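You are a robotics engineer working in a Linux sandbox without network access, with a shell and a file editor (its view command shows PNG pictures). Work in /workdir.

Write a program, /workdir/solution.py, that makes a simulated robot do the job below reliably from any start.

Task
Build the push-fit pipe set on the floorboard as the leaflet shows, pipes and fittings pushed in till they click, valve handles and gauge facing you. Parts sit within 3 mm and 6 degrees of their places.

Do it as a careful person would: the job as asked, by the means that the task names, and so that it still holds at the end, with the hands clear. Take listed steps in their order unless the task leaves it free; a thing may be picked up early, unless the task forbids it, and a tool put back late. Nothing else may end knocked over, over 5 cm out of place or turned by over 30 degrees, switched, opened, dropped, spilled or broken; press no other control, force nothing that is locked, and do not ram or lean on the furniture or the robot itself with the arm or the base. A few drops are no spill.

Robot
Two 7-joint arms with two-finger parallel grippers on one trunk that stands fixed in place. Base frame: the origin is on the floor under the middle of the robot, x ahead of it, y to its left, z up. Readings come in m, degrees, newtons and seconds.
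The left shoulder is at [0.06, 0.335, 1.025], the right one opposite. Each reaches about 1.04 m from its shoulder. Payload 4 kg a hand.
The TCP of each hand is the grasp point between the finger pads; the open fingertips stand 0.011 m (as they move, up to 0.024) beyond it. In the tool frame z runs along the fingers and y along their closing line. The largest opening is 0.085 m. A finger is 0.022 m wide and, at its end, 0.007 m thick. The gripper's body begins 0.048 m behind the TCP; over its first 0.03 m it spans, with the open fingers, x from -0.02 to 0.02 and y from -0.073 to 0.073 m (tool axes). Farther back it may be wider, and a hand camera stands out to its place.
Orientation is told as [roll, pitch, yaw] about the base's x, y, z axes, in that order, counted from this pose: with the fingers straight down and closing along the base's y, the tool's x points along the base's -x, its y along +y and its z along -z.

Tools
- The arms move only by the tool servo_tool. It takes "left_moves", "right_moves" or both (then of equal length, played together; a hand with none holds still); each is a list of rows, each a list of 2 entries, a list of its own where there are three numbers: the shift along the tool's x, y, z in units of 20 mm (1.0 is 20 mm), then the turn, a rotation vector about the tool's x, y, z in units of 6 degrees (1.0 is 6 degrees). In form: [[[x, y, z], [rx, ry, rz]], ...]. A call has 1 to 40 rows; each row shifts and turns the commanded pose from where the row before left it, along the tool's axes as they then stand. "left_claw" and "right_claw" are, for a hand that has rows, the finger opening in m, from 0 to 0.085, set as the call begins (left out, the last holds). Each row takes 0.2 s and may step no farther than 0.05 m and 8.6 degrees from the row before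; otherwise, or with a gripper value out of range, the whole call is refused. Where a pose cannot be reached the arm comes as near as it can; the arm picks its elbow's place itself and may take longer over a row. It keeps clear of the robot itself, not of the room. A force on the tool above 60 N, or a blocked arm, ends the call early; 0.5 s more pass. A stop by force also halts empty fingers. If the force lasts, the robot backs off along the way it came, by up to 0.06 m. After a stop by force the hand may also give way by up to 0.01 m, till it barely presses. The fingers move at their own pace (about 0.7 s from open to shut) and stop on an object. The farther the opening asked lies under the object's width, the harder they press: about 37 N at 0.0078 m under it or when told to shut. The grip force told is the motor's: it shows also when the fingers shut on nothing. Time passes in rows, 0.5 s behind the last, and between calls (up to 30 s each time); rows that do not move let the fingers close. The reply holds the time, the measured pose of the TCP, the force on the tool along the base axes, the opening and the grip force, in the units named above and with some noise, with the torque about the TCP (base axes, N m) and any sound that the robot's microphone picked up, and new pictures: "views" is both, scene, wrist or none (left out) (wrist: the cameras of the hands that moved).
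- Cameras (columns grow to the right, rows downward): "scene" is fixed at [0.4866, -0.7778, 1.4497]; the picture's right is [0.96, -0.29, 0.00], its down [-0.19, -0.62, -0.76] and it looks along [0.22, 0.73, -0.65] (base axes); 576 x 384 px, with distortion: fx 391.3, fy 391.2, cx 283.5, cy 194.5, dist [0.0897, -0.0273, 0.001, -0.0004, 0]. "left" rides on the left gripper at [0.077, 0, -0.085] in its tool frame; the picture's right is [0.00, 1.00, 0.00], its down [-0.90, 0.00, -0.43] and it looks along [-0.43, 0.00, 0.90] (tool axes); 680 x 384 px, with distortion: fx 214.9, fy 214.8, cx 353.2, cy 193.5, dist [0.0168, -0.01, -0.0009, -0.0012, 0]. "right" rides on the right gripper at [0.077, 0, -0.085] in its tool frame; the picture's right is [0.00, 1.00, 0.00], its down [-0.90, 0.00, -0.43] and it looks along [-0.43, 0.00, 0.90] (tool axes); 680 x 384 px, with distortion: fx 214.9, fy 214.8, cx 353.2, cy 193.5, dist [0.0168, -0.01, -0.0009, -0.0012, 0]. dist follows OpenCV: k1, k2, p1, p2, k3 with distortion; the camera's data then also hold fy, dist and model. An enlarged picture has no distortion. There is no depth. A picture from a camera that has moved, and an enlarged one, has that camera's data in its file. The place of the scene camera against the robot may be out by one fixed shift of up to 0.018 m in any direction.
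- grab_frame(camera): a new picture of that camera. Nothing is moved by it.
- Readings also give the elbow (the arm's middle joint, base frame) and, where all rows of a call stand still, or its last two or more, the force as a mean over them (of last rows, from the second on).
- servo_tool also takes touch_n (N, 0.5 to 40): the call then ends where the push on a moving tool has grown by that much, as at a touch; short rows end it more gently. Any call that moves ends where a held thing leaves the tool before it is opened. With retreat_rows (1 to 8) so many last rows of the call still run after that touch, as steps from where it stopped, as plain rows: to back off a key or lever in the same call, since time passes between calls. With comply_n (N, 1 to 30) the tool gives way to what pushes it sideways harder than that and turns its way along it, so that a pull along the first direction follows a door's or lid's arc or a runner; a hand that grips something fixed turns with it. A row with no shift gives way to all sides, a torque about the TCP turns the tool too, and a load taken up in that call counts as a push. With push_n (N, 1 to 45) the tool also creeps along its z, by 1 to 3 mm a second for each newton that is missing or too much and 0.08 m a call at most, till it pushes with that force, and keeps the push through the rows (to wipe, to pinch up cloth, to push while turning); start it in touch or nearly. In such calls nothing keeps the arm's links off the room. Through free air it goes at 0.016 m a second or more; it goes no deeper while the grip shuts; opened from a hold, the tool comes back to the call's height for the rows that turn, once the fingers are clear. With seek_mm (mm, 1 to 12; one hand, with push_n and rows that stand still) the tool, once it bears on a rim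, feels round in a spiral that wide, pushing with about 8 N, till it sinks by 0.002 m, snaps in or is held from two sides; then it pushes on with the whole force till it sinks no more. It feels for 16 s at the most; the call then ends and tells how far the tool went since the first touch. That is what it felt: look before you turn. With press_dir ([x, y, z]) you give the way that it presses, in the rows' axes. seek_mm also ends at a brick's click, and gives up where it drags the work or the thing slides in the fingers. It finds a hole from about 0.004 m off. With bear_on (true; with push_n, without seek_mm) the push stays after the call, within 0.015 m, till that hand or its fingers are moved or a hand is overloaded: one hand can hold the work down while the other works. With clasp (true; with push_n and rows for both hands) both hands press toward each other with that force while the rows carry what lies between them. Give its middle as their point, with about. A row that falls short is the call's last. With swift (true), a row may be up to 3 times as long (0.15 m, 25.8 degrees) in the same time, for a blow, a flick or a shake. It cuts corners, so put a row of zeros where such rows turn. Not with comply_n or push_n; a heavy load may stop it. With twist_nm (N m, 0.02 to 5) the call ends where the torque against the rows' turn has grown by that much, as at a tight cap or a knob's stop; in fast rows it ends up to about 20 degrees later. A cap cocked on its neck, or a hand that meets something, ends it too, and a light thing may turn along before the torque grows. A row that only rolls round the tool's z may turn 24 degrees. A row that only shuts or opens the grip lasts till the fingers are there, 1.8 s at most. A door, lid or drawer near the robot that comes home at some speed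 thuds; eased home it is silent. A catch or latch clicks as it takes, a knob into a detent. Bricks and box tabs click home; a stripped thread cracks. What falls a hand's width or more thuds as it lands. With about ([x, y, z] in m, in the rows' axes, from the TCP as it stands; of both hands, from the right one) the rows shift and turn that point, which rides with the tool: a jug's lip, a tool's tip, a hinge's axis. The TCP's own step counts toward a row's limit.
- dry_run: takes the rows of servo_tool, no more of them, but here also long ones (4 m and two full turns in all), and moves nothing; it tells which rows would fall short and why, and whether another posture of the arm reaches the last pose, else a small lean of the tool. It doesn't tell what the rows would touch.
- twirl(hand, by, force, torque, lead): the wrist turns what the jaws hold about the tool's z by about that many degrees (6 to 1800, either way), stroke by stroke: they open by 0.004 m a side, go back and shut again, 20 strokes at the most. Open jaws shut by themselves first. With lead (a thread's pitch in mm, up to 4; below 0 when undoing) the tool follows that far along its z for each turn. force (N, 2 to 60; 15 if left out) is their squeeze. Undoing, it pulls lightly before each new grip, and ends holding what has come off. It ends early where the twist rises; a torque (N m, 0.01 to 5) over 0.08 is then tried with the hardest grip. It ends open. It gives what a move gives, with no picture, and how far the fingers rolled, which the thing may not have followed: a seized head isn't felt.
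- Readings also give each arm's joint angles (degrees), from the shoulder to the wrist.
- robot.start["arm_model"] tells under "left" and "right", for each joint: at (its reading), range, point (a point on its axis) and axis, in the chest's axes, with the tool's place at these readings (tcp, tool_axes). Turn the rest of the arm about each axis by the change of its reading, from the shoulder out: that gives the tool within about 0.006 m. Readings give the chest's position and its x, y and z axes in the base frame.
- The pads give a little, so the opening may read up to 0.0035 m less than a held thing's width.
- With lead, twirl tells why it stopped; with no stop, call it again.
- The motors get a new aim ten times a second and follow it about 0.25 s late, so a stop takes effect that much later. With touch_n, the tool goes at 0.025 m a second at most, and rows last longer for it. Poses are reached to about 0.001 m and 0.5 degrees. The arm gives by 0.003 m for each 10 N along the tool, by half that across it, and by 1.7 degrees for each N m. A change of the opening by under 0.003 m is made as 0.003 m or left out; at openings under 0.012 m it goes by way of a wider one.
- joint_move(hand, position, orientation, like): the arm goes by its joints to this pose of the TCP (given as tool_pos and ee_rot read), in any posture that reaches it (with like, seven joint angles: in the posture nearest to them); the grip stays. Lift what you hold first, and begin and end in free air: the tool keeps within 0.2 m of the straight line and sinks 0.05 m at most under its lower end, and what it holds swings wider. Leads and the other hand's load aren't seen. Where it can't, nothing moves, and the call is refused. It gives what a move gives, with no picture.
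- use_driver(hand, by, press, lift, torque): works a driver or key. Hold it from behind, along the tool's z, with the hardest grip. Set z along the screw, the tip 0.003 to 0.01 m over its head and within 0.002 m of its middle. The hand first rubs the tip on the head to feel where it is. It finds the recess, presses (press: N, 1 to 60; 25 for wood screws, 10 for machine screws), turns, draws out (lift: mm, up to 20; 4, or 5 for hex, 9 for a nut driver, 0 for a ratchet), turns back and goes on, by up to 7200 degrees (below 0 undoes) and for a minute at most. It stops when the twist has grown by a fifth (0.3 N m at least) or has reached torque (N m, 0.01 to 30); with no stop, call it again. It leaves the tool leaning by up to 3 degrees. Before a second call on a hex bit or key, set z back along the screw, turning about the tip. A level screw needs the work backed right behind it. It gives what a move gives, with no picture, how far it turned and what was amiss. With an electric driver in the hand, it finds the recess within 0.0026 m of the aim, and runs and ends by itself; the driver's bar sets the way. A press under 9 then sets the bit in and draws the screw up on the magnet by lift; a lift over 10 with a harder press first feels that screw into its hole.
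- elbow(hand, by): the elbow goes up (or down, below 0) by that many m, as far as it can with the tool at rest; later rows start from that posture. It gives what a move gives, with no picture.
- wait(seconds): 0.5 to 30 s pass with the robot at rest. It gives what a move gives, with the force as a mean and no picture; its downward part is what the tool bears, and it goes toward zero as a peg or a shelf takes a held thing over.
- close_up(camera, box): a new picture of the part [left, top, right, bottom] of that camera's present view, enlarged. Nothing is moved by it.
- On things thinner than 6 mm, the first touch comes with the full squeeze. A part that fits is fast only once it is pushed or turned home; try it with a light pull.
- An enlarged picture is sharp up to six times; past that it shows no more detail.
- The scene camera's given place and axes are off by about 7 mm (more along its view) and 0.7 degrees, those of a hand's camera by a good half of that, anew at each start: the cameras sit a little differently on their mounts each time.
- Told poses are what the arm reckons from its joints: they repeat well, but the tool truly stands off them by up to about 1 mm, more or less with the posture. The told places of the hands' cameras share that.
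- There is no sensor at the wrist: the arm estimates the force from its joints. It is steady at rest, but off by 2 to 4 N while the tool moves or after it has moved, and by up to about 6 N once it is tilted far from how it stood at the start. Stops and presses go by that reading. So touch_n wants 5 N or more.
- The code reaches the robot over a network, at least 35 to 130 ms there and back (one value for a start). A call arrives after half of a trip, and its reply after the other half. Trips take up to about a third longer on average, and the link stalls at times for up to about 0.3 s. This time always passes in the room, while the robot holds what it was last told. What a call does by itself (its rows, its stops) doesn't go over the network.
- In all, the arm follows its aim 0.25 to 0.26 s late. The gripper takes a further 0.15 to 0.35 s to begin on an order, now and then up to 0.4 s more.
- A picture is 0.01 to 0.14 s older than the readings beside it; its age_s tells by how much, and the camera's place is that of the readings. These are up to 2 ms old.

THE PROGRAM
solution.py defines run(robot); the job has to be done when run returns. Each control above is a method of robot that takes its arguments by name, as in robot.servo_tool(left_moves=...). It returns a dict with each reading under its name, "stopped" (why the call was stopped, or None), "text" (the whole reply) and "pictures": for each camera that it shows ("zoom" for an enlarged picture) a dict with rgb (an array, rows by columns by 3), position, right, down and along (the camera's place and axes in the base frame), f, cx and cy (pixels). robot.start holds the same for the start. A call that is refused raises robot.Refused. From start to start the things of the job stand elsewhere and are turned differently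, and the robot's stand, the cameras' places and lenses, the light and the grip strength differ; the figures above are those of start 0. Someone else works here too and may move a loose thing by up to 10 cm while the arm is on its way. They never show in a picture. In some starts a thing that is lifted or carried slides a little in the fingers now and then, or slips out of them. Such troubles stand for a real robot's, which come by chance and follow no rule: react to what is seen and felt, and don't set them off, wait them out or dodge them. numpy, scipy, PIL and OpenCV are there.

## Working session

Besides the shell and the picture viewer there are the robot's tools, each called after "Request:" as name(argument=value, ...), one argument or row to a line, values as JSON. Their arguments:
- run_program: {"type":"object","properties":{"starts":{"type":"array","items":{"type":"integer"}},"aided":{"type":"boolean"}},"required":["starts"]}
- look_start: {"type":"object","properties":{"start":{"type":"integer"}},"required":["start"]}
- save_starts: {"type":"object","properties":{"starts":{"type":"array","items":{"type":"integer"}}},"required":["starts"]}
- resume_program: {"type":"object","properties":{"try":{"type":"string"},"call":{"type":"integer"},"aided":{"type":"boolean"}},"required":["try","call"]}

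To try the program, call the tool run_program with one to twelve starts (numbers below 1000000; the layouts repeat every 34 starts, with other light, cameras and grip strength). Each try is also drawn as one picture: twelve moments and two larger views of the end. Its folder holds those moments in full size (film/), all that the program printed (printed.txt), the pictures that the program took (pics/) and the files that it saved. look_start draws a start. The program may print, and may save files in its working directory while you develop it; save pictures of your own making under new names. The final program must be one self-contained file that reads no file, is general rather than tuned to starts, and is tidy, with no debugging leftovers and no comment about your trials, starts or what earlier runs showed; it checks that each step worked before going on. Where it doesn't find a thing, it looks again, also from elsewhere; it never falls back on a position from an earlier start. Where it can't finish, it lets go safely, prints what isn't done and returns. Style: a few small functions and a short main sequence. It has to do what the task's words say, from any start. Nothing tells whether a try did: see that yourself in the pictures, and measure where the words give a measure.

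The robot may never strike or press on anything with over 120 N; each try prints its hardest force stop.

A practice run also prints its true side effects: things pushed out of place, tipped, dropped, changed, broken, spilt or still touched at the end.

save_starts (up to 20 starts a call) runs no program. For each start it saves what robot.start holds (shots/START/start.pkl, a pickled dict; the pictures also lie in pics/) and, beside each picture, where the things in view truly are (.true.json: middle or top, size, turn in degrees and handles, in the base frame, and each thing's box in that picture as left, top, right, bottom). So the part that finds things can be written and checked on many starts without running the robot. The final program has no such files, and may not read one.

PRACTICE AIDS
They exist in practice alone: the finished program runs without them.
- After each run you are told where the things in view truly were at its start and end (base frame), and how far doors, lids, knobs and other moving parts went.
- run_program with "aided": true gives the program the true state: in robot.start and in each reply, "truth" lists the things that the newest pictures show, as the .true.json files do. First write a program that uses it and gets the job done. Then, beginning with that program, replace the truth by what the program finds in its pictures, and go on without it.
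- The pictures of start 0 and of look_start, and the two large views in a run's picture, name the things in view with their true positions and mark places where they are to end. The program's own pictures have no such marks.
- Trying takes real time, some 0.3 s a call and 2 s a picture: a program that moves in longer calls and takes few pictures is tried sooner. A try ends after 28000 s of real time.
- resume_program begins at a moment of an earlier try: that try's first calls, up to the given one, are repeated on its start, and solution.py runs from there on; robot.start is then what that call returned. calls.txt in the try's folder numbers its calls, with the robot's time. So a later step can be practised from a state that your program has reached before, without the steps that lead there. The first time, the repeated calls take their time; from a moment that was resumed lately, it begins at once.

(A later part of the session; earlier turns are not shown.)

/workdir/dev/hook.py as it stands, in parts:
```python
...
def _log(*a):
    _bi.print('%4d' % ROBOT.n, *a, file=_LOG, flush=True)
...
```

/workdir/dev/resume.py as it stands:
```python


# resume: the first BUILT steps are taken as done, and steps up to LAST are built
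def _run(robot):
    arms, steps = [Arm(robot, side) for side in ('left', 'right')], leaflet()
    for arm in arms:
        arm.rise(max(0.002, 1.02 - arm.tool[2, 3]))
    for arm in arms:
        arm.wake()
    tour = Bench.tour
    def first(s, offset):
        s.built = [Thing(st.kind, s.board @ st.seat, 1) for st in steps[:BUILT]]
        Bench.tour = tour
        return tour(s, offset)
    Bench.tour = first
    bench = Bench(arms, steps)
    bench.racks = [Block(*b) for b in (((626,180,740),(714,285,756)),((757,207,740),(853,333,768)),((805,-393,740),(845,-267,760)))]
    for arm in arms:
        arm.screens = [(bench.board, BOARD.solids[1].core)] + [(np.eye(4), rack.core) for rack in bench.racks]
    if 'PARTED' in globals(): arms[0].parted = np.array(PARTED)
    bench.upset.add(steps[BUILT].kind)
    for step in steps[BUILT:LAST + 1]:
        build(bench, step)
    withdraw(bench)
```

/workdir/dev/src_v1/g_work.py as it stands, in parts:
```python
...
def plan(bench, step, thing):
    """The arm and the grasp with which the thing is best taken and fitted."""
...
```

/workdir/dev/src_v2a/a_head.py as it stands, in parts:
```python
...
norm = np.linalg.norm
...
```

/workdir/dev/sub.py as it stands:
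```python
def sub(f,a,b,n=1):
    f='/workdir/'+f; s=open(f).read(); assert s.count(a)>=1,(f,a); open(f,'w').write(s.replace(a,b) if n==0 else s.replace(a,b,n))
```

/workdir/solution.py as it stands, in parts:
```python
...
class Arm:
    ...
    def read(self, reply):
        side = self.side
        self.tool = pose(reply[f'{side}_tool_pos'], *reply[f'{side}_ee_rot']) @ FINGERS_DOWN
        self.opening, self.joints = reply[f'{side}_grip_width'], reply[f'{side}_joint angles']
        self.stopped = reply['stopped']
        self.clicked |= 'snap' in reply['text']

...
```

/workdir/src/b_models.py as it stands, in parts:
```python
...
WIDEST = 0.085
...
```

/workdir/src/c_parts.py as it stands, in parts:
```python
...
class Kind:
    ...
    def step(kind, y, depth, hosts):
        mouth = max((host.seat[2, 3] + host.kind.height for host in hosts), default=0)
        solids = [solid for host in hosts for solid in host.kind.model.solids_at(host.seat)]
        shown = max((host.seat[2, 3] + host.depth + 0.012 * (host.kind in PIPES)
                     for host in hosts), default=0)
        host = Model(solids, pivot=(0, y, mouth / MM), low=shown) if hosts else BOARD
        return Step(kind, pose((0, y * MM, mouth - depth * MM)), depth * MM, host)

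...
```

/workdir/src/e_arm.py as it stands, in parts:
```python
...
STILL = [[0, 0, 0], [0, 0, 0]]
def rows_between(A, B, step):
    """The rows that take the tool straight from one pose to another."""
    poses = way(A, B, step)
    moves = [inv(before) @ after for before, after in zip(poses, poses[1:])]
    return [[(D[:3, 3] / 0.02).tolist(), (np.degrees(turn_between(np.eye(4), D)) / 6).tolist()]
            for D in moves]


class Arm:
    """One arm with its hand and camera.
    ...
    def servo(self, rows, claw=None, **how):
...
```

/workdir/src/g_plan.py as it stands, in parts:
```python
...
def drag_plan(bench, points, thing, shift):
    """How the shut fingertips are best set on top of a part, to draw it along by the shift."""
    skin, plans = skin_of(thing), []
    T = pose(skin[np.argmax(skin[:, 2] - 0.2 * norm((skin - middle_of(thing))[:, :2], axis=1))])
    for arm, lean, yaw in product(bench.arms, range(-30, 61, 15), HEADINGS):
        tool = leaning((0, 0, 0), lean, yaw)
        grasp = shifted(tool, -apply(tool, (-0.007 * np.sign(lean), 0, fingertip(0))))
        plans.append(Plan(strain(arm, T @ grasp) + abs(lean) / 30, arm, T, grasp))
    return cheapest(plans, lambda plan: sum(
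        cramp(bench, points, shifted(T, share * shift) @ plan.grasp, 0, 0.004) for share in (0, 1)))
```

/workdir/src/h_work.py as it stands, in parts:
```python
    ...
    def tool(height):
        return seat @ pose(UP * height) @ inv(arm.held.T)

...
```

Request:
resume_program(
  try="024_start37",
  call=347,
  aided=true,
)

```text
start 37: the program crashed; ended at 543 s after 0 calls; force stops 0; side effects: none; picture: runs/025_start37/film.png
truly, at the start (base frame, m): thin pipe collar middle [0.58, 0.281, 0.745], turned -114.0 degrees; thin pipe insert middle [0.642, 0.267, 0.762], turned -90.0 degrees; wide pipe collar middle [0.564, -0.185, 0.745], turned -77.0 degrees; wide pipe insert middle [0.698, 0.197, 0.762], turned -90.0 degrees; wide pipe collar middle [0.757, 0.394, 0.745], turned -88.0 degrees; wide pipe insert middle [0.698, 0.267, 0.762], turned -90.0 degrees; thin pipe collar middle [0.641, -0.273, 0.745], turned -58.0 degrees; thin pipe insert middle [0.642, 0.197, 0.762], turned -90.0 degrees; thin red pipe middle [0.775, 0.225, 0.79], turned -90.0 degrees; push-fit stop end middle [0.559, -0.303, 0.755], turned -117.0 degrees; wide red pipe middle [0.835, 0.315, 0.802], turned -90.0 degrees; red service valve middle [0.827, -0.216, 0.776], turned -78.0 degrees; wide blue pipe middle [0.835, 0.225, 0.802], turned -90.0 degrees; blue service valve middle [0.728, -0.278, 0.776], turned -109.0 degrees; thin blue pipe middle [0.775, 0.315, 0.79], turned -90.0 degrees; push-fit stop end middle [0.662, -0.408, 0.755], turned -119.0 degrees
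truly, at the end (base frame, m): thin pipe collar middle [0.705, 0.088, 0.803], turned -119.0 degrees; thin pipe insert middle [0.642, 0.267, 0.762], turned -90.0 degrees; wide pipe collar middle [0.705, 0.013, 0.803], turned -77.0 degrees; wide pipe insert middle [0.778, 0.186, 0.75], turned -55.0 degrees; wide pipe collar middle [0.705, -0.073, 0.803], turned -88.0 degrees; wide pipe insert middle [0.698, 0.267, 0.762], turned -90.0 degrees; thin pipe collar middle [0.705, -0.148, 0.803], turned 159.0 degrees; thin pipe insert middle [0.705, 0.088, 0.84], turned -84.0 degrees; thin red pipe middle [0.705, 0.088, 0.808], turned -90.0 degrees; push-fit stop end middle [0.559, -0.303, 0.755], turned -117.0 degrees; wide red pipe middle [0.705, 0.013, 0.82], turned -90.0 degrees; red service valve middle [0.827, -0.216, 0.776], turned -78.0 degrees; wide blue pipe middle [0.705, -0.073, 0.82], turned -90.0 degrees; blue service valve middle [0.728, -0.278, 0.776], turned -109.0 degrees; thin blue pipe middle [0.705, -0.148, 0.808], turned -90.0 degrees; push-fit stop end middle [0.662, -0.408, 0.755], turned -119.0 degrees
[0] cpu 0 s
Traceback (most recent call last):
  File "solution.py", line 1557, in run
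    try: _run(ROBOT)
         ~~~~^^^^^^^
  File "solution.py", line 1563, in _run
    arms, steps = [Arm(robot, side) for side in ('left', 'right')], leaflet()
                   ~~~^^^^^^^^^^^^^
  File "solution.py", line 794, in __init__
    self.lens, self.mount = start['pictures'][side], NOMINAL_MOUNT
                            ~~~~~~~~~~~~~~~~~^^^^^^
KeyError: 'left'
```

```bash
cd /workdir && python - <<'E'
exec(open('dev/sub.py').read())
sub('dev/resume.py',"def _run(robot):\n","def _run(robot):\n    robot.start['pictures'] = {s: robot.grab_frame(camera=s)['pictures'][s] for s in ('left', 'right')}\n")
E
(cat src/*.py dev/hook.py dev/resume.py; echo "BUILT, LAST, PARTED = 9, 10, (0.72, 0.17, 0.9)") > solution.py
```

```text
(no output)
```

Request:
resume_program(
  try="024_start37",
  call=347,
  aided=true,
)

```text
start 37: the program ran to its end; ended at 768 s after 145 calls; force stops 0; side effects: none; picture: runs/026_start37/film.png
truly, at the start (base frame, m): thin pipe collar middle [0.58, 0.281, 0.745], turned -114.0 degrees; thin pipe insert middle [0.642, 0.267, 0.762], turned -90.0 degrees; wide pipe collar middle [0.564, -0.185, 0.745], turned -77.0 degrees; wide pipe insert middle [0.698, 0.197, 0.762], turned -90.0 degrees; wide pipe collar middle [0.757, 0.394, 0.745], turned -88.0 degrees; wide pipe insert middle [0.698, 0.267, 0.762], turned -90.0 degrees; thin pipe collar middle [0.641, -0.273, 0.745], turned -58.0 degrees; thin pipe insert middle [0.642, 0.197, 0.762], turned -90.0 degrees; thin red pipe middle [0.775, 0.225, 0.79], turned -90.0 degrees; push-fit stop end middle [0.559, -0.303, 0.755], turned -117.0 degrees; wide red pipe middle [0.835, 0.315, 0.802], turned -90.0 degrees; red service valve middle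 [0.827, -0.216, 0.776], turned -78.0 degrees; wide blue pipe middle [0.835, 0.225, 0.802], turned -90.0 degrees; blue service valve middle [0.728, -0.278, 0.776], turned -109.0 degrees; thin blue pipe middle [0.775, 0.315, 0.79], turned -90.0 degrees; push-fit stop end middle [0.662, -0.408, 0.755], turned -119.0 degrees
truly, at the end (base frame, m): thin pipe collar middle [0.705, 0.088, 0.803], turned -119.0 degrees; thin pipe insert middle [0.642, 0.267, 0.762], turned -90.0 degrees; wide pipe collar middle [0.705, 0.013, 0.803], turned -77.0 degrees; wide pipe insert middle [0.705, 0.013, 0.864], turned -59.0 degrees; wide pipe collar middle [0.705, -0.073, 0.803], turned -88.0 degrees; wide pipe insert middle [0.705, -0.073, 0.864], turned -80.0 degrees; thin pipe collar middle [0.705, -0.148, 0.803], turned 159.0 degrees; thin pipe insert middle [0.705, 0.088, 0.84], turned -84.0 degrees; thin red pipe middle [0.705, 0.088, 0.808], turned -90.0 degrees; push-fit stop end middle [0.559, -0.303, 0.755], turned -117.0 degrees; wide red pipe middle [0.705, 0.013, 0.82], turned -90.0 degrees; red service valve middle [0.827, -0.216, 0.776], turned -78.0 degrees; wide blue pipe middle [0.705, -0.073, 0.82], turned -90.0 degrees; blue service valve middle [0.728, -0.278, 0.776], turned -109.0 degrees; thin blue pipe middle [0.705, -0.148, 0.808], turned -90.0 degrees; push-fit stop end middle [0.662, -0.408, 0.755], turned -119.0 degrees
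[145] cpu 49 s
```

```bash
cd /workdir && cut -c1-170 runs/026_start37/log.txt
```

```text
   9 mount 0.99 d[-1.8  2.9 -5.3] r[-0.2  0.  -0.1]
  14 mount 0.99 d[-2.6 -1.9  2.3] r[ 0.2 -0.6 -0.3]
  45    examine  0.79 wide insert seed [788. 190. 760.] at [778. 186. 750.] tilt 85 TRUE off [ 0.  0. -0.] tilt 84 yaw -55
  45 wide insert at [778. 186. 750.] score 0.79 tilt 85: left RESCUE cost 58.0 l25 y6 r0 (5s)
  48    feel short 6.6 touch F[ 0.1 -0.1  0.5] 
  59    examine  0.89 wide insert seed [784. 186. 746.] at [786. 184. 755.] tilt 180 
  59 wide insert at [786. 184. 755.] score 0.89 tilt 180: left RESCUE cost 37.5 l60 y-71 r0 (6s)
  62    pick     0.79 d[0.4 0.4 0.5] r[-0. -0. -0.]
  64    feel short 1.9  F[0.4 0.9 3.6] 
  65    fingers 16.4
  66    set down at [607. 440. 755.] tilt 90 l-30 y-45 r0
  70    inspect  0.75 d[-0.3 -0.3  0.6] r[-0.5 -0.6  0. ]
  72    feel short 0.8  F[-0.3 -0.1  3.2] foot[606.9 440.6 752. ]
  73    fingers 34.4
  82    examine  0.84 wide insert seed [600. 450. 746.] at [599. 450. 749.] tilt 85 TRUE off [-0. -0. -0.] tilt 84 yaw -130
  82 wide insert at [599. 450. 749.] score 0.84 tilt 85: left RESCUE cost 12.9 l65 y-44 r-0
  84    pick     0.82 d[-0.5  0.3  0.6] r[ 0.  0. -0.]
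  86    feel short 1.2  F[0.8 1.1 1.6] 
  87    fingers 20.9
  88    set down at [596. 390. 741.] tilt 0 l-20 y-0 r0
  91    inspect  0.65 d[-0.4  0.1 -0.2] r[ 0.3 -0.6  0. ]
  93    feel short 4.0  F[-0.7 -0.7  5.5] foot[597.1 390.9 740.7]
  94    fingers 34.4
 103    examine  0.92 wide insert seed [596. 390. 760.] at [597. 391. 754.] tilt 1 TRUE off [-0.  1.  0.] tilt 0 yaw -58
 103 wide insert at [597. 391. 754.] score 0.92 tilt 1: left direct cost 0.4 l24 y2 r0
 105    pick     0.91 d[-0.2 -0.2  0.1] r[0. 0. 0.]
 107    feel short 0.4  F[1.3 0.1 0. ] 
 108    fingers 21.1
 112    inspect  0.79 d[-0.3 -0.  -0.6] r[ 0.  -0.2  0. ]
 113    aim      0.95 d[ 0. -0. -0.] r[ 0. -0. -0.]
 115    inspect  0.77 d[ 0.  -0.   0.2] r[ 0.  -0.1  0. ]
 117    feel short 0.7  F[1.1 1.7 0.6] foot[704.8  13.3 856.7]
 118    fingers 34.9
 120    settle   0.93 d[-0.3 -0.2  0.2] r[-0.  0. -0.]
 126    examine  0.91 wide insert seed [699. 267. 762.] at [698. 267. 763.] tilt 1 TRUE off [-0.  0.  1.] tilt 0 yaw -90
 126 wide insert at [698. 267. 763.] score 0.91 tilt 1: left direct cost 1.0 l34 y-6 r0
 129    pick     0.99 d[-0.4 -0.1 -0.4] r[-0.  0.  0.]
 131    feel short 0.5  F[0.5 0.8 0.9] 
 132    fingers 21.1
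 136    inspect  0.85 d[ 0.3 -0.1  0. ] r[ 0.   0.3 -0. ]
 137    aim      0.94 d[-0.3  0.   0.1] r[-0.  0.  0.]
 139    inspect  0.82 d[ 0.  -0.   0.2] r[ 0.  0. -0.]
 141    feel short 0.1  F[2.  1.6 1.6] foot[704.1 -72.7 857.2]
 142    fingers 34.9
 144    settle   1.00 d[0.4 0.2 0.5] r[0. 0. 0.]
 145 *** cpu 49 s
```

```bash
cd /workdir && python - <<'E'
exec(open('dev/sub.py').read())
sub('src/g_plan.py',"skin[:, 2] - 0.2 * norm(","skin[:, 2] - 0.6 * norm(")
E
cat > dev/drop3.py <<'E'


# forced drops for resumed runs: TIMES lists the carrying times after which direct picks are dropped
_state = {'left': None}
_move, _pick = Arm.move, pick
def _mv(arm, goal, step=0.035, **how):
    if arm.held and _state['left'] is not None:
        rows = rows_between(arm.tool, goal, step); t = len(rows) * 0.2 + 0.9
        if t > _state['left']:
            n = int(np.clip(_state['left'] / 0.2, 1, len(rows))); _state['left'] = None
            arm.servo(rows[:n]); kind = arm.held.kind
            arm.held = None; arm.parted = arm.tool[:3, 3]
            arm.servo([STILL] * 2, claw=min(WIDEST, kind.width + 0.02))
            _log('DROP', kind.name, np.round(arm.tool[:3, 3], 3))
            raise _Dropped()
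        _state['left'] -= t
    _move(arm, goal, step, **how)
class _Dropped(Exception): pass
Arm.move = _mv
def pick(bench, kind, plan):
    _state['left'] = TIMES.pop(0) if TIMES and plan.direct else None
    _pick(bench, kind, plan)
_build = build
def build(bench, step):
    while True:
        try: return _build(bench, step)
        except _Dropped: bench.upset.add(step.kind)
E
grep -n "gauge loop at" runs/023_start34/log.txt runs/023_start41/log.txt runs/024_start3[689]/log.txt; tail -14 runs/023_start34/log.txt | cut -c1-140
```

```text
runs/023_start34/log.txt:176: 391 gauge loop at [ 825. -330.  800.] score 0.83 tilt 0: right direct cost 0.4 l35 y-0 r-0
runs/023_start41/log.txt:195: 441 gauge loop at [ 825. -329.  800.] score 0.80 tilt 0: right direct cost 0.4 l35 y0 r0
runs/024_start36/log.txt:254: 596 gauge loop at [ 825. -330.  800.] score 0.82 tilt 0: right direct cost 0.4 l35 y0 r-0
runs/024_start38/log.txt:247: 574 gauge loop at [ 825. -330.  800.] score 0.80 tilt 0: right direct cost 0.4 l35 y-0 r-0
runs/024_start38/log.txt:254: 590 gauge loop at [ 826. -331.  799.] score 0.56 tilt 2: right direct cost 0.6 l35 y0 r2
runs/024_start39/log.txt:216: 497 gauge loop at [ 825. -330.  799.] score 0.75 tilt 0: right direct cost 0.4 l35 y0 r-0
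runs/024_start39/log.txt:223: 513 gauge loop at [ 824. -330.  801.] score 0.79 tilt 0: right direct cost 0.5 l35 y-0 r-0
 388    settle   0.79 d[-0.5 -0.4 -0.5] r[ 0.   0.  -0.2]
 391 gauge loop at [ 825. -330.  800.] score 0.83 tilt 0: right direct cost 0.4 l35 y-0 r-0
 393    pick     0.81 d[-0.5 -0.   1.2] r[-0.  -0.   0.1]
 395    feel short 0.4  F[ 1.4 -2.1 -0.4] 
 396    fingers 42.8
 400    inspect  0.75 d[0.  0.  0.8] r[ 0.1 -0.1 -0. ]
 401    aim      0.75 d[-0.3 -0.3 -0.2] r[ 0.  -0.  -0.1]
 403    inspect  0.79 d[-0. -0. -0.] r[ 0.2  0.1 -0.1]
 405    feel short 5.1  F[ 0.  -3.2  5.5] foot[705.1 -30.3 907.8]
 407    press clicks 1 F[ 5.1 -0.9  0.7] foot[706.7 -30.6 906. ] 
 408    fingers 56.8
 410    settle   0.85 d[ 0.1 -0.3  0. ] r[ 0.  -0.   0.1]
 411 *** the pipe set is built
 411 *** cpu 82 s
```

```bash
cd /workdir && (cat src/*.py dev/hook.py dev/resume.py dev/drop3.py; echo "BUILT, LAST, TIMES = 16, 16, [3.0, 2.6, 3.4, 2.2]") > solution.py
```

```text
(no output)
```

Request:
resume_program(
  try="023_start34",
  call=390,
  aided=true,
)

```text
start 34: the program ran to its end; ended at 1160 s after 292 calls; force stops 0; side effects: none; picture: runs/027_start34/film.png
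truly, at the start (base frame, m): thin pipe collar middle [0.705, 0.357, 0.745], turned -92.0 degrees; thin pipe insert middle [0.642, 0.267, 0.762], turned -90.0 degrees; wide pipe collar middle [0.597, -0.189, 0.745], turned -73.0 degrees; wide pipe insert middle [0.698, 0.197, 0.762], turned -90.0 degrees; wide pipe collar middle [0.57, 0.299, 0.745], turned -97.0 degrees; wide pipe insert middle [0.698, 0.267, 0.762], turned -90.0 degrees; thin pipe collar middle [0.662, -0.389, 0.745], turned -92.0 degrees; thin pipe insert middle [0.642, 0.197, 0.762], turned -90.0 degrees; thin red pipe middle [0.775, 0.225, 0.79], turned -90.0 degrees; push-fit stop end middle [0.773, -0.465, 0.755], turned -100.0 degrees; wide red pipe middle [0.835, 0.315, 0.802], turned -90.0 degrees; red service valve middle [0.74, -0.365, 0.776], turned -108.0 degrees; wide blue pipe middle [0.835, 0.225, 0.802], turned -90.0 degrees; blue service valve middle [0.698, -0.215, 0.776], turned -123.0 degrees; thin blue pipe middle [0.775, 0.315, 0.79], turned -90.0 degrees; push-fit stop end middle [0.734, -0.302, 0.755], turned -88.0 degrees
truly, at the end (base frame, m): thin pipe collar middle [0.705, 0.087, 0.803], turned -107.0 degrees; wide pipe collar middle [0.705, 0.012, 0.803], turned -74.0 degrees; wide pipe collar middle [0.705, -0.074, 0.803], turned -98.0 degrees; thin pipe collar middle [0.705, -0.148, 0.803], turned -77.0 degrees; thin red pipe middle [0.705, 0.088, 0.808], turned -90.0 degrees; push-fit stop end middle [0.705, -0.148, 0.85], turned -100.0 degrees; wide red pipe middle [0.705, 0.013, 0.82], turned -90.0 degrees; red service valve middle [0.698, 0.011, 0.891], turned -77.0 degrees; wide blue pipe middle [0.705, -0.073, 0.82], turned -90.0 degrees; blue service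 valve middle [0.698, -0.073, 0.891], turned -90.0 degrees; thin blue pipe middle [0.705, -0.148, 0.808], turned -90.0 degrees; push-fit stop end middle [0.705, 0.088, 0.85], turned -28.0 degrees; copper test loop middle [0.705, -0.031, 0.961], turned -90.0 degrees
[181] the right hand does not see the gauge loop where it was
[292] cpu 133 s
```

```bash
cd /workdir && tail -12 runs/023_start34/solution.py; cut -c1-170 runs/027_start34/log.txt
```

```text
    seat, arm.clicked = aim(bench, arm, step, seat), False
    enter(arm, step, seat)
    print('before', _tr(step.kind, seat[:3, 3]))
    held = arm.held
    for k in range(3):
        arm.move(turned(arm.tool, UP * np.radians(-4), seat[:3, 3]), views='wrist')
        print('turned', _tr(step.kind, seat[:3, 3]), ROBOT.last[arm.side + '_wrist_torque'], ROBOT.last[arm.side + '_ft_force'])
    let_go(arm, step.kind, seat)
    settle(bench, arm, step, seat @ pose(yaw=-12))
    print('after', _tr(step.kind, seat[:3, 3]))
    bench.built.append(Thing(step.kind, bench.board @ step.seat, 1))
    arm.parted = None
   9 mount 0.98 d[ 3.1  0.8 -3.8] r[ 0.4  0.1 -0.5]
  14 mount 0.99 d[-5.2  1.3  3.9] r[-0.3  0.1  0.2]
  42    examine  0.83 gauge loop seed [ 825. -330.  799.] at [ 825. -330.  800.] tilt 0  (8s)
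  42 gauge loop at [ 825. -330.  800.] score 0.83 tilt 0: right direct cost 0.4 l35 y-0 r-0
  44    pick     0.82 d[-0.1 -0.1  0.5] r[0. 0. 0.]
  46    feel short 0.7  F[ 1.3 -1.6  1.3] 
  47    fingers 42.8
  50 DROP gauge loop [ 0.82  -0.33   0.978]
  58    examine  0.69 gauge loop seed [ 767. -354.  745.] at [ 742. -316.  752.] tilt 92  (8s)
  58 gauge loop at [ 742. -316.  752.] score 0.69 tilt 92: right RESCUE cost 13.0 l62 y2 r0
  60    pick     0.84 d[ 0.1 -0.2  0.7] r[ 0. -0. -0.]
  62    feel short 0.4  F[ 3.4 -0.5  0.3] 
  63    fingers 42.8
  64    set down at [ 595. -330.  740.] tilt 0 l-30 y45 r0
  68    inspect  0.80 d[-0.4  0.  -0.4] r[ 0.2 -0.   0.4]
  70    feel short 4.7 touch F[1.1 0.2 1.4] foot[ 595.7 -330.1  741. ]
  71    fingers 56.0
  80    examine  0.64 gauge loop seed [ 575. -306.  745.] at [ 596. -332.  796.] tilt 2  (8s)
  80 gauge loop at [ 596. -332.  796.] score 0.64 tilt 2: right direct cost 2.2 l35 y45 r2
  82    pick     0.86 d[-0.   0.  -0.4] r[ 0.   0.  -0.3]
  84    feel short 1.3  F[ 3.4 -1.7  0.2] 
  85    fingers 42.8
  88 DROP gauge loop [ 0.591 -0.334  0.929]
  96    examine  0.72 gauge loop seed [ 611. -278.  745.] at [ 605. -235.  752.] tilt 91  (8s)
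  96 gauge loop at [ 605. -235.  752.] score 0.72 tilt 91: right RESCUE cost 33.1 l19 y35 r-0
  99    pick     0.83 d[-0.5  0.  -0.7] r[ 0.  -0.  -0.1]
 101    feel short 0.4  F[ 0.9 -2.2  1.4] 
 102    fingers 42.8
 103    set down at [ 595. -385.  752.] tilt 90 l20 y90 r0
 107    inspect  0.87 d[ 0.2  0.1 -0.1] r[ 0.1 -0.1  0.1]
 109    feel short 3.5  F[ 2.2 -0.5  5.1] foot[ 595.6 -385.2  752.4]
 110    fingers 56.0
 120    examine  0.72 gauge loop seed [ 563. -354.  745.] at [ 597. -330.  752.] tilt 91  (7s)
 120 gauge loop at [ 597. -330.  752.] score 0.72 tilt 91: right RESCUE cost 14.3 l-21 y90 r1
 122    pick     0.90 d[-0.4  0.8 -0.6] r[ 0.  -0.   0.5]
 124    feel short 1.1  F[2.8 0.9 2.8] 
 125    fingers 42.8
 126    set down at [ 596. -510.  740.] tilt 0 l70 y-0 r0
 129    inspect  0.84 d[-0.1  0.  -0.8] r[-0.9 -0.4 -0.1]
 131    feel short 4.3 touch F[ 2.6 -2.6  1. ] foot[ 596.2 -510.   740.6]
 132    fingers 56.0
 135    unwind [-15.  16.  -3.  90.  -6.  49.  15.]
 143    examine  0.86 gauge loop seed [ 600. -474.  759.] at [ 595. -510.  796.] tilt 0  (8s)
 143 gauge loop at [ 595. -510.  796.] score 0.86 tilt 0: right direct cost 1.3 l35 y0 r-0
 145    pick     0.80 d[-0.1  0.1  0.4] r[0.  0.  0.2]
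 147    feel short 0.6  F[ 1.6 -1.8  0.9] 
 148    fingers 42.8
 151 DROP gauge loop [ 0.592 -0.51   1.002]
 159    examine  0.71 gauge loop seed [ 636. -542.  745.] at [ 665. -510.  753.] tilt 91  (8s)
 159 gauge loop at [ 665. -510.  753.] score 0.71 tilt 91: right RESCUE cost 31.4 l9 y-17 r-0
 161    pick     0.82 d[ 0.4 -0.1 -0.3] r[ 0.  -0.  -0.3]
 163    feel short 1.1  F[1.1 0.1 1.9] 
 164    fingers 42.8
 165    set down at [ 595. -385.  754.] tilt 90 l10 y90 r-0
 167    inspect  0.93 d[-0.   0.  -0.4] r[-0.3  0.1  0.3]
 169    feel short 2.0  F[ 1.7 -1.2  3. ] foot[ 596.3 -385.7  752.7]
 170    fingers 56.0
 179    examine  0.72 gauge loop seed [ 639. -358.  745.] at [ 596. -330.  752.] tilt 91  (8s)
 179 gauge loop at [ 596. -330.  752.] score 0.72 tilt 91: right RESCUE cost 14.3 l-21 y90 r1
 181    pick     0.10 d[-8.3  0.9 -1.7] r[0.  0.  0.1]
 181 *** the right hand does not see the gauge loop where it was
 191    examine  0.69 gauge loop seed [ 587. -438.  745.] at [ 619. -414.  753.] tilt 91  (8s)
 191 gauge loop at [ 619. -414.  753.] score 0.69 tilt 91: right RESCUE cost 18.8 l-21 y94 r0
 193    pick     0.89 d[ 0.4  0.5 -0.1] r[0.  0.  0.3]
 195    feel short 0.6  F[ 2.1 -0.6  0.5] 
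 196    fingers 42.8
 197    set down at [ 596. -510.  740.] tilt 0 l70 y-0 r-0
 200    inspect  0.85 d[ 0.1  0.  -0.8] r[ 0.3 -0.1 -0.2]
 202    feel short 4.4  F[ 3.6 -0.9  4.9] foot[ 595.  -509.8  740.7]
 203    fingers 56.0
 206    unwind [-16.  16.  -4.  90.  -6.  49.  15.]
 214    examine  0.78 gauge loop seed [ 603. -470.  745.] at [ 595. -510.  796.] tilt 1  (7s)
 214 gauge loop at [ 595. -510.  796.] score 0.78 tilt 1: right direct cost 1.3 l36 y0 r-0
 216    pick     0.80 d[ 0.2  0.1 -0.3] r[ 0.   0.  -0.4]
 218    feel short 1.2  F[ 3.1 -0.4 -0.7] 
 219    fingers 42.8
 222 DROP gauge loop [ 0.59  -0.51   0.893]
 230    examine  0.74 gauge loop seed [ 652. -546.  752.] at [ 673. -509.  753.] tilt 91  (7s)
 230 gauge loop at [ 673. -509.  753.] score 0.74 tilt 91: right RESCUE cost 30.9 l9 y0 r-0
 232    pick     0.78 d[ 0.3 -0.1 -0.6] r[ 0.  -0.  -0.3]
 234    feel short 1.7  F[ 4.  -0.1  0.9] 
 235    fingers 42.8
 236    set down at [ 595. -385.  754.] tilt 90 l10 y90 r0
 238    inspect  0.91 d[-0.3  0.1 -0.2] r[-1.4 -0.3  0.5]
 240    feel short 2.2  F[ 1.7 -1.9  3.8] foot[ 595.4 -384.9  752.6]
 241    fingers 56.0
 250    examine  0.72 gauge loop seed [ 559. -350.  759.] at [ 596. -329.  753.] tilt 90  (7s)
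 250 gauge loop at [ 596. -329.  753.] score 0.72 tilt 90: right RESCUE cost 13.3 l-20 y90 r0
 252    pick     0.83 d[ 0.5  0.2 -0.2] r[0. 0. 0.]
 254    feel short 0.3  F[ 4.  -2.9  2. ] 
 255    fingers 42.8
 256    set down at [ 596. -510.  740.] tilt 0 l70 y-0 r0
 259    inspect  0.85 d[ 0.5 -0.  -0.7] r[-0.9  0.2  0.2]
 261    feel short 4.2  F[ 0.6 -1.6  4.2] foot[ 595.8 -510.6  740.4]
 262    fingers 56.0
 272    examine  0.85 gauge loop seed [ 600. -474.  759.] at [ 595. -510.  796.] tilt 0  (7s)
 272 gauge loop at [ 595. -510.  796.] score 0.85 tilt 0: right direct cost 1.3 l35 y-0 r-0
 274    pick     0.83 d[-0.2 -0.1  0.6] r[0.  0.  0.1]
 276    feel short 0.6  F[ 2.7 -2.   0.5] 
 277    fingers 42.8
 281    inspect  0.77 d[0.1 0.  0.1] r[-0.  -0.2  0.1]
 282    aim      0.74 d[-0.   0.2  0.2] r[ 0.  -0.  -0.1]
 284    inspect  0.80 d[ 0. -0.  0.] r[-0.  -0.   0.2]
 286    feel short 5.1  F[ 2.9 -3.3  5.2] foot[706.1 -29.9 907.6]
 288    press clicks 1 F[ 3.9 -3.   2.4] foot[707.7 -30.2 906.2] 
 289    fingers 56.8
 291    settle   0.84 d[-0.4 -0.5  0.2] r[ 0. -0. -0.]
 292 *** cpu 133 s
```

View /workdir/runs/027_start34/film.png

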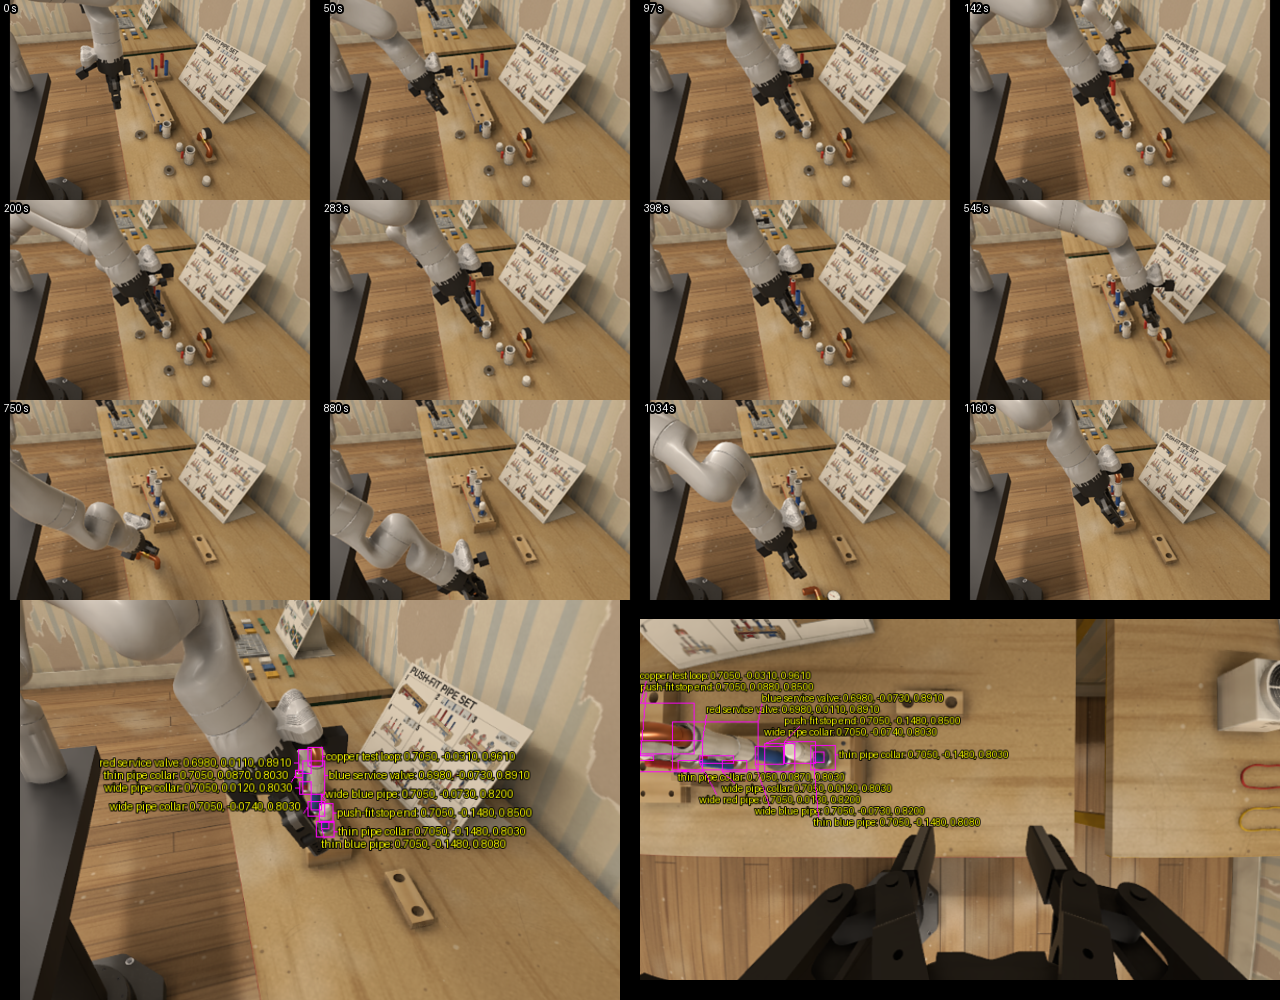

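```bash
cd /workdir && cat src/*.py dev/hook.py dev/drop2.py > solution.py
```

```text
(no output)
```

Request:
run_program(
  starts=[42,43,44,45,46,47],
  aided=true,
)

```text
start 42: the program ran to its end; ended at 1146 s after 726 calls; force stops 0; side effects: pf insert on the floor; picture: runs/028_start42/film.png
truly, at the start (base frame, m): thin pipe collar middle [0.57, 0.251, 0.745], turned -68.0 degrees; thin pipe insert middle [0.642, 0.267, 0.762], turned -90.0 degrees; wide pipe collar middle [0.61, -0.174, 0.745], turned -93.0 degrees; wide pipe insert middle [0.698, 0.197, 0.762], turned -90.0 degrees; wide pipe collar middle [0.616, 0.359, 0.745], turned -68.0 degrees; wide pipe insert middle [0.698, 0.267, 0.762], turned -90.0 degrees; thin pipe collar middle [0.556, -0.356, 0.745], turned -76.0 degrees; thin pipe insert middle [0.642, 0.197, 0.762], turned -90.0 degrees; thin red pipe middle [0.775, 0.225, 0.79], turned -90.0 degrees; push-fit stop end middle [0.621, -0.463, 0.755], turned -100.0 degrees; wide red pipe middle [0.835, 0.315, 0.802], turned -90.0 degrees; red service valve middle [0.695, -0.323, 0.776], turned -70.0 degrees; wide blue pipe middle [0.835, 0.225, 0.802], turned -90.0 degrees; blue service valve middle [0.722, -0.25, 0.776], turned -88.0 degrees; thin blue pipe middle [0.775, 0.315, 0.79], turned -90.0 degrees; push-fit stop end middle [0.761, -0.465, 0.755], turned -61.0 degrees
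truly, at the end (base frame, m): thin pipe collar middle [0.705, 0.088, 0.803], turned 39.0 degrees; thin pipe insert middle [0.705, -0.148, 0.84], turned -91.0 degrees; wide pipe collar middle [0.705, 0.012, 0.803], turned -102.0 degrees; wide pipe insert middle [0.417, 0.123, 0.01], turned -116.0 degrees; wide pipe collar middle [0.704, -0.073, 0.803], turned -17.0 degrees; wide pipe insert middle [0.705, 0.013, 0.864], turned -81.0 degrees; thin pipe collar middle [0.705, -0.148, 0.803], turned -56.0 degrees; thin pipe insert middle [0.705, 0.088, 0.84], turned -87.0 degrees; thin red pipe middle [0.705, 0.088, 0.808], turned -90.0 degrees; push-fit stop end middle [0.705, -0.148, 0.85], turned -101.0 degrees; wide red pipe middle [0.705, 0.013, 0.82], turned -90.0 degrees; red service valve middle [0.698, 0.013, 0.891], turned -90.0 degrees; wide blue pipe middle [0.705, -0.073, 0.82], turned -96.0 degrees; blue service valve middle [0.698, -0.073, 0.891], turned -90.0 degrees; thin blue pipe middle [0.705, -0.148, 0.808], turned -90.0 degrees; push-fit stop end middle [0.705, 0.088, 0.85], turned -70.0 degrees
[43] forced drop of the thin red pipe
[101] forced drop of the wide blue pipe
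[163] forced drop of the thin collar
[226] forced drop of the wide collar
[270] forced drop of the wide collar
[357] forced drop of the wide insert
[547] FAILED the wide insert could not be fitted
[582] forced drop of the stop end
[698] forced drop of the gauge loop
[726] cpu 206 s

start 43: the program ran to its end; ended at 744 s after 488 calls; force stops 0; side effects: none; picture: runs/028_start43/film.png
truly, at the start (base frame, m): thin pipe collar middle [0.736, 0.38, 0.745], turned -109.0 degrees; thin pipe insert middle [0.642, 0.267, 0.762], turned -90.0 degrees; wide pipe collar middle [0.677, -0.238, 0.745], turned -85.0 degrees; wide pipe insert middle [0.698, 0.197, 0.762], turned -90.0 degrees; wide pipe collar middle [0.577, 0.311, 0.745], turned -91.0 degrees; wide pipe insert middle [0.698, 0.267, 0.762], turned -90.0 degrees; thin pipe collar middle [0.606, -0.238, 0.745], turned -118.0 degrees; thin pipe insert middle [0.642, 0.197, 0.762], turned -90.0 degrees; thin red pipe middle [0.775, 0.225, 0.79], turned -90.0 degrees; push-fit stop end middle [0.562, -0.403, 0.755], turned -59.0 degrees; wide red pipe middle [0.835, 0.315, 0.802], turned -90.0 degrees; red service valve middle [0.758, -0.336, 0.776], turned -85.0 degrees; wide blue pipe middle [0.835, 0.225, 0.802], turned -90.0 degrees; blue service valve middle [0.63, -0.132, 0.776], turned -82.0 degrees; thin blue pipe middle [0.775, 0.315, 0.79], turned -90.0 degrees; push-fit stop end middle [0.68, -0.395, 0.755], turned -61.0 degrees
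truly, at the end (base frame, m): thin pipe collar middle [0.705, -0.149, 0.803], turned -94.0 degrees; thin pipe insert middle [0.705, -0.148, 0.84], turned -92.0 degrees; wide pipe collar middle [0.705, 0.013, 0.803], turned -145.0 degrees; wide pipe insert middle [0.705, 0.013, 0.864], turned -90.0 degrees; wide pipe collar middle [0.705, -0.074, 0.803], turned -91.0 degrees; wide pipe insert middle [0.705, -0.073, 0.864], turned 17.0 degrees; thin pipe collar middle [0.705, 0.088, 0.803], turned -118.0 degrees; thin pipe insert middle [0.705, 0.088, 0.84], turned -90.0 degrees; thin red pipe middle [0.705, 0.088, 0.808], turned -90.0 degrees; push-fit stop end middle [0.705, -0.148, 0.85], turned -71.0 degrees; wide red pipe middle [0.705, 0.013, 0.82], turned -90.0 degrees; red service valve middle [0.698, 0.013, 0.891], turned -90.0 degrees; wide blue pipe middle [0.705, -0.073, 0.82], turned -79.0 degrees; blue service valve middle [0.698, -0.073, 0.891], turned -89.0 degrees; thin blue pipe middle [0.705, -0.148, 0.808], turned -90.0 degrees; push-fit stop end middle [0.705, 0.088, 0.85], turned -61.0 degrees
[263] forced drop of the wide insert
[367] forced drop of the stop end
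[408] forced drop of the red valve
[488] cpu 91 s

start 44: the program ran to its end; ended at 1048 s after 692 calls; force stops 0; side effects: none; picture: runs/028_start44/film.png
truly, at the start (base frame, m): thin pipe collar middle [0.728, 0.344, 0.745], turned -87.0 degrees; thin pipe insert middle [0.642, 0.267, 0.762], turned -90.0 degrees; wide pipe collar middle [0.587, -0.245, 0.745], turned -104.0 degrees; wide pipe insert middle [0.698, 0.197, 0.762], turned -90.0 degrees; wide pipe collar middle [0.552, 0.347, 0.745], turned -94.0 degrees; wide pipe insert middle [0.698, 0.267, 0.762], turned -90.0 degrees; thin pipe collar middle [0.665, -0.224, 0.745], turned -116.0 degrees; thin pipe insert middle [0.642, 0.197, 0.762], turned -90.0 degrees; thin red pipe middle [0.775, 0.225, 0.79], turned -90.0 degrees; push-fit stop end middle [0.757, -0.33, 0.755], turned -80.0 degrees; wide red pipe middle [0.835, 0.315, 0.802], turned -90.0 degrees; red service valve middle [0.697, -0.371, 0.776], turned -91.0 degrees; wide blue pipe middle [0.835, 0.225, 0.802], turned -90.0 degrees; blue service valve middle [0.739, -0.243, 0.776], turned -71.0 degrees; thin blue pipe middle [0.775, 0.315, 0.79], turned -90.0 degrees; push-fit stop end middle [0.718, -0.429, 0.755], turned -98.0 degrees
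truly, at the end (base frame, m): thin pipe collar middle [0.705, 0.088, 0.803], turned 122.0 degrees; thin pipe insert middle [0.705, -0.148, 0.84], turned 2.0 degrees; wide pipe collar middle [0.705, 0.013, 0.803], turned -102.0 degrees; wide pipe insert middle [0.705, 0.013, 0.864], turned -92.0 degrees; wide pipe collar middle [0.705, -0.073, 0.803], turned -99.0 degrees; wide pipe insert middle [0.705, -0.073, 0.864], turned 10.0 degrees; thin pipe collar middle [0.705, -0.148, 0.803], turned -172.0 degrees; thin pipe insert middle [0.705, 0.088, 0.84], turned -90.0 degrees; thin red pipe middle [0.705, 0.088, 0.808], turned -79.0 degrees; push-fit stop end middle [0.705, 0.088, 0.85], turned -91.0 degrees; wide red pipe middle [0.705, 0.013, 0.82], turned -90.0 degrees; red service valve middle [0.698, 0.013, 0.891], turned -91.0 degrees; wide blue pipe middle [0.705, -0.073, 0.82], turned -90.0 degrees; blue service valve middle [0.698, -0.073, 0.891], turned -90.0 degrees; thin blue pipe middle [0.705, -0.148, 0.808], turned -60.0 degrees; push-fit stop end middle [0.705, -0.148, 0.85], turned -160.0 degrees
[44] forced drop of the thin red pipe
[131] forced drop of the thin blue pipe
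[172] forced drop of the thin collar
[211] forced drop of the wide collar
[253] forced drop of the wide collar
[296] forced drop of the thin collar
[377] forced drop of the wide insert
[437] forced drop of the thin insert
[567] forced drop of the red valve
[692] cpu 140 s

start 45: the program ran to its end; ended at 1608 s after 972 calls; force stops 0; side effects: none; picture: runs/028_start45/film.png
truly, at the start (base frame, m): thin pipe collar middle [0.667, 0.321, 0.745], turned -115.0 degrees; thin pipe insert middle [0.642, 0.267, 0.762], turned -90.0 degrees; wide pipe collar middle [0.562, -0.225, 0.745], turned -101.0 degrees; wide pipe insert middle [0.698, 0.197, 0.762], turned -90.0 degrees; wide pipe collar middle [0.584, 0.238, 0.745], turned -83.0 degrees; wide pipe insert middle [0.698, 0.267, 0.762], turned -90.0 degrees; thin pipe collar middle [0.637, -0.217, 0.745], turned -90.0 degrees; thin pipe insert middle [0.642, 0.197, 0.762], turned -90.0 degrees; thin red pipe middle [0.775, 0.225, 0.79], turned -90.0 degrees; push-fit stop end middle [0.672, -0.41, 0.755], turned -69.0 degrees; wide red pipe middle [0.835, 0.315, 0.802], turned -90.0 degrees; red service valve middle [0.725, -0.318, 0.776], turned -97.0 degrees; wide blue pipe middle [0.835, 0.225, 0.802], turned -90.0 degrees; blue service valve middle [0.778, -0.168, 0.776], turned -107.0 degrees; thin blue pipe middle [0.775, 0.315, 0.79], turned -90.0 degrees; push-fit stop end middle [0.723, -0.467, 0.755], turned -123.0 degrees
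truly, at the end (base frame, m): thin pipe collar middle [0.705, 0.088, 0.803], turned -40.0 degrees; wide pipe collar middle [0.705, 0.013, 0.803], turned -112.0 degrees; wide pipe collar middle [0.705, -0.074, 0.803], turned -17.0 degrees; thin pipe collar middle [0.705, -0.148, 0.803], turned -90.0 degrees; thin pipe insert middle [0.705, 0.088, 0.84], turned -55.0 degrees; push-fit stop end middle [0.705, 0.088, 0.85], turned -72.0 degrees; wide red pipe middle [0.705, 0.013, 0.82], turned -103.0 degrees; red service valve middle [0.698, 0.013, 0.891], turned -91.0 degrees; wide blue pipe middle [0.705, -0.073, 0.82], turned -90.0 degrees; blue service valve middle [0.698, -0.073, 0.891], turned -92.0 degrees; thin blue pipe middle [0.705, -0.148, 0.808], turned -91.0 degrees; push-fit stop end middle [0.705, -0.148, 0.85], turned -135.0 degrees; copper test loop middle [0.705, -0.031, 0.961], turned -90.0 degrees
[45] forced drop of the thin red pipe
[154] forced drop of the wide red pipe
[215] forced drop of the thin blue pipe
[279] forced drop of the wide collar
[324] forced drop of the wide collar
[336] the left hand does not see the wide collar where it was
[420] forced drop of the thin insert
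[482] forced drop of the wide insert
[524] forced drop of the wide insert
[537] the left hand met something on its way to the wide insert
[564] the left hand met something on its way to the wide insert
[578] the left hand met something on its way to the wide insert
[590] the left hand met something on its way to the wide insert
[602] the left hand met something on its way to the wide insert
[615] the left hand met something on its way to the wide insert
[627] the left hand met something on its way to the wide insert
[639] the left hand met something on its way to the wide insert
[771] forced drop of the stop end
[837] forced drop of the blue valve
[923] forced drop of the gauge loop
[972] cpu 285 s

start 46: the program ran to its end; ended at 988 s after 639 calls; force stops 0; side effects: none; picture: runs/028_start46/film.png
truly, at the start (base frame, m): thin pipe collar middle [0.763, 0.394, 0.745], turned -112.0 degrees; thin pipe insert middle [0.642, 0.267, 0.762], turned -90.0 degrees; wide pipe collar middle [0.665, -0.25, 0.745], turned -92.0 degrees; wide pipe insert middle [0.698, 0.197, 0.762], turned -90.0 degrees; wide pipe collar middle [0.623, 0.316, 0.745], turned -96.0 degrees; wide pipe insert middle [0.698, 0.267, 0.762], turned -90.0 degrees; thin pipe collar middle [0.579, -0.25, 0.745], turned -98.0 degrees; thin pipe insert middle [0.642, 0.197, 0.762], turned -90.0 degrees; thin red pipe middle [0.775, 0.225, 0.79], turned -90.0 degrees; push-fit stop end middle [0.569, -0.374, 0.755], turned -97.0 degrees; wide red pipe middle [0.835, 0.315, 0.802], turned -90.0 degrees; red service valve middle [0.751, -0.349, 0.776], turned -123.0 degrees; wide blue pipe middle [0.835, 0.225, 0.802], turned -90.0 degrees; blue service valve middle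 [0.784, -0.239, 0.776], turned -91.0 degrees; thin blue pipe middle [0.775, 0.315, 0.79], turned -90.0 degrees; push-fit stop end middle [0.656, -0.411, 0.755], turned -124.0 degrees
truly, at the end (base frame, m): thin pipe collar middle [0.705, -0.148, 0.803], turned -112.0 degrees; wide pipe collar middle [0.705, 0.013, 0.803], turned -122.0 degrees; wide pipe insert middle [0.705, 0.013, 0.864], turned -78.0 degrees; wide pipe collar middle [0.705, -0.073, 0.803], turned -50.0 degrees; thin pipe collar middle [0.705, 0.088, 0.803], turned -99.0 degrees; thin pipe insert middle [0.705, 0.087, 0.84], turned -101.0 degrees; push-fit stop end middle [0.705, 0.088, 0.85], turned -97.0 degrees; wide red pipe middle [0.705, 0.013, 0.82], turned -90.0 degrees; red service valve middle [0.698, 0.013, 0.891], turned -91.0 degrees; wide blue pipe middle [0.705, -0.073, 0.82], turned -90.0 degrees; blue service valve middle [0.698, -0.073, 0.891], turned -90.0 degrees; thin blue pipe middle [0.705, -0.148, 0.808], turned -90.0 degrees; push-fit stop end middle [0.705, -0.148, 0.85], turned -123.0 degrees; copper test loop middle [0.705, -0.031, 0.961], turned -90.0 degrees
[45] forced drop of the thin red pipe
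[262] forced drop of the thin insert
[321] forced drop of the wide insert
[407] forced drop of the thin insert
[468] forced drop of the stop end
[538] forced drop of the blue valve
[639] cpu 127 s

start 47: the program ran to its end; ended at 1699 s after 962 calls; force stops 0; side effects: none; picture: runs/028_start47/film.png
truly, at the start (base frame, m): thin pipe collar middle [0.698, 0.342, 0.745], turned -83.0 degrees; thin pipe insert middle [0.642, 0.267, 0.762], turned -90.0 degrees; wide pipe collar middle [0.714, -0.3, 0.745], turned -95.0 degrees; wide pipe insert middle [0.698, 0.197, 0.762], turned -90.0 degrees; wide pipe collar middle [0.575, 0.243, 0.745], turned -79.0 degrees; wide pipe insert middle [0.698, 0.267, 0.762], turned -90.0 degrees; thin pipe collar middle [0.58, -0.324, 0.745], turned -114.0 degrees; thin pipe insert middle [0.642, 0.197, 0.762], turned -90.0 degrees; thin red pipe middle [0.775, 0.225, 0.79], turned -90.0 degrees; push-fit stop end middle [0.635, -0.463, 0.755], turned -78.0 degrees; wide red pipe middle [0.835, 0.315, 0.802], turned -90.0 degrees; red service valve middle [0.838, -0.227, 0.776], turned -62.0 degrees; wide blue pipe middle [0.835, 0.225, 0.802], turned -90.0 degrees; blue service valve middle [0.608, -0.146, 0.776], turned -61.0 degrees; thin blue pipe middle [0.775, 0.315, 0.79], turned -90.0 degrees; push-fit stop end middle [0.775, -0.362, 0.755], turned -98.0 degrees
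truly, at the end (base frame, m): thin pipe collar middle [0.705, 0.087, 0.803], turned -97.0 degrees; thin pipe insert middle [0.705, -0.148, 0.84], turned -39.0 degrees; wide pipe collar middle [0.705, -0.074, 0.803], turned -101.0 degrees; wide pipe insert middle [0.705, 0.012, 0.864], turned -90.0 degrees; wide pipe collar middle [0.705, 0.014, 0.803], turned -43.0 degrees; wide pipe insert middle [0.705, -0.073, 0.864], turned 158.0 degrees; thin pipe collar middle [0.705, -0.148, 0.803], turned -99.0 degrees; thin pipe insert middle [0.705, 0.088, 0.84], turned 12.0 degrees; thin red pipe middle [0.705, 0.088, 0.808], turned -167.0 degrees; push-fit stop end middle [0.705, -0.148, 0.85], turned -78.0 degrees; wide red pipe middle [0.705, 0.013, 0.82], turned -103.0 degrees; red service valve middle [0.863, -0.221, 0.755], turned 167.0 degrees; wide blue pipe middle [0.705, -0.073, 0.82], turned -96.0 degrees; blue service valve middle [0.608, -0.146, 0.776], turned -61.0 degrees; thin blue pipe middle [0.705, -0.148, 0.808], turned -135.0 degrees; push-fit stop end middle [0.705, 0.088, 0.85], turned -101.0 degrees
[44] forced drop of the thin red pipe
[59] the thin red pipe slipped out of the fingers
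[121] forced drop of the wide red pipe
[159] forced drop of the wide blue pipe
[199] forced drop of the thin blue pipe
[300] the left hand does not see the wide collar where it was
[342] forced drop of the wide collar
[405] forced drop of the thin insert
[424] the left hand does not see the thin insert clearly in its fingers
[466] the thin insert slipped out of the fingers
[544] forced drop of the wide insert
[558] the left hand met something on its way to the wide insert
[570] the left hand met something on its way to the wide insert
[582] the left hand met something on its way to the wide insert
[664] forced drop of the thin insert
[773] forced drop of the red valve
[787] the right hand does not reach [ 0.85 -0.24  0.83]
[817] the right hand met something on its way to the red valve
[851] the right hand missed the red valve
[865] the right hand does not reach [ 0.86 -0.19  1.06]
[877] the right hand does not reach [ 0.86 -0.19  1.06]
[889] the right hand does not reach [ 0.86 -0.19  1.06]
[901] the right hand does not reach [ 0.86 -0.19  1.06]
[913] the right hand does not reach [ 0.86 -0.19  1.06]
[925] the right hand does not reach [ 0.86 -0.19  1.06]
[937] the right hand does not reach [ 0.86 -0.19  1.06]
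[949] the right hand does not reach [ 0.86 -0.19  1.06]
[961] the right hand does not reach [ 0.86 -0.19  1.06]
[961] FAILED the red valve could not be fitted
[962] cpu 374 s
```

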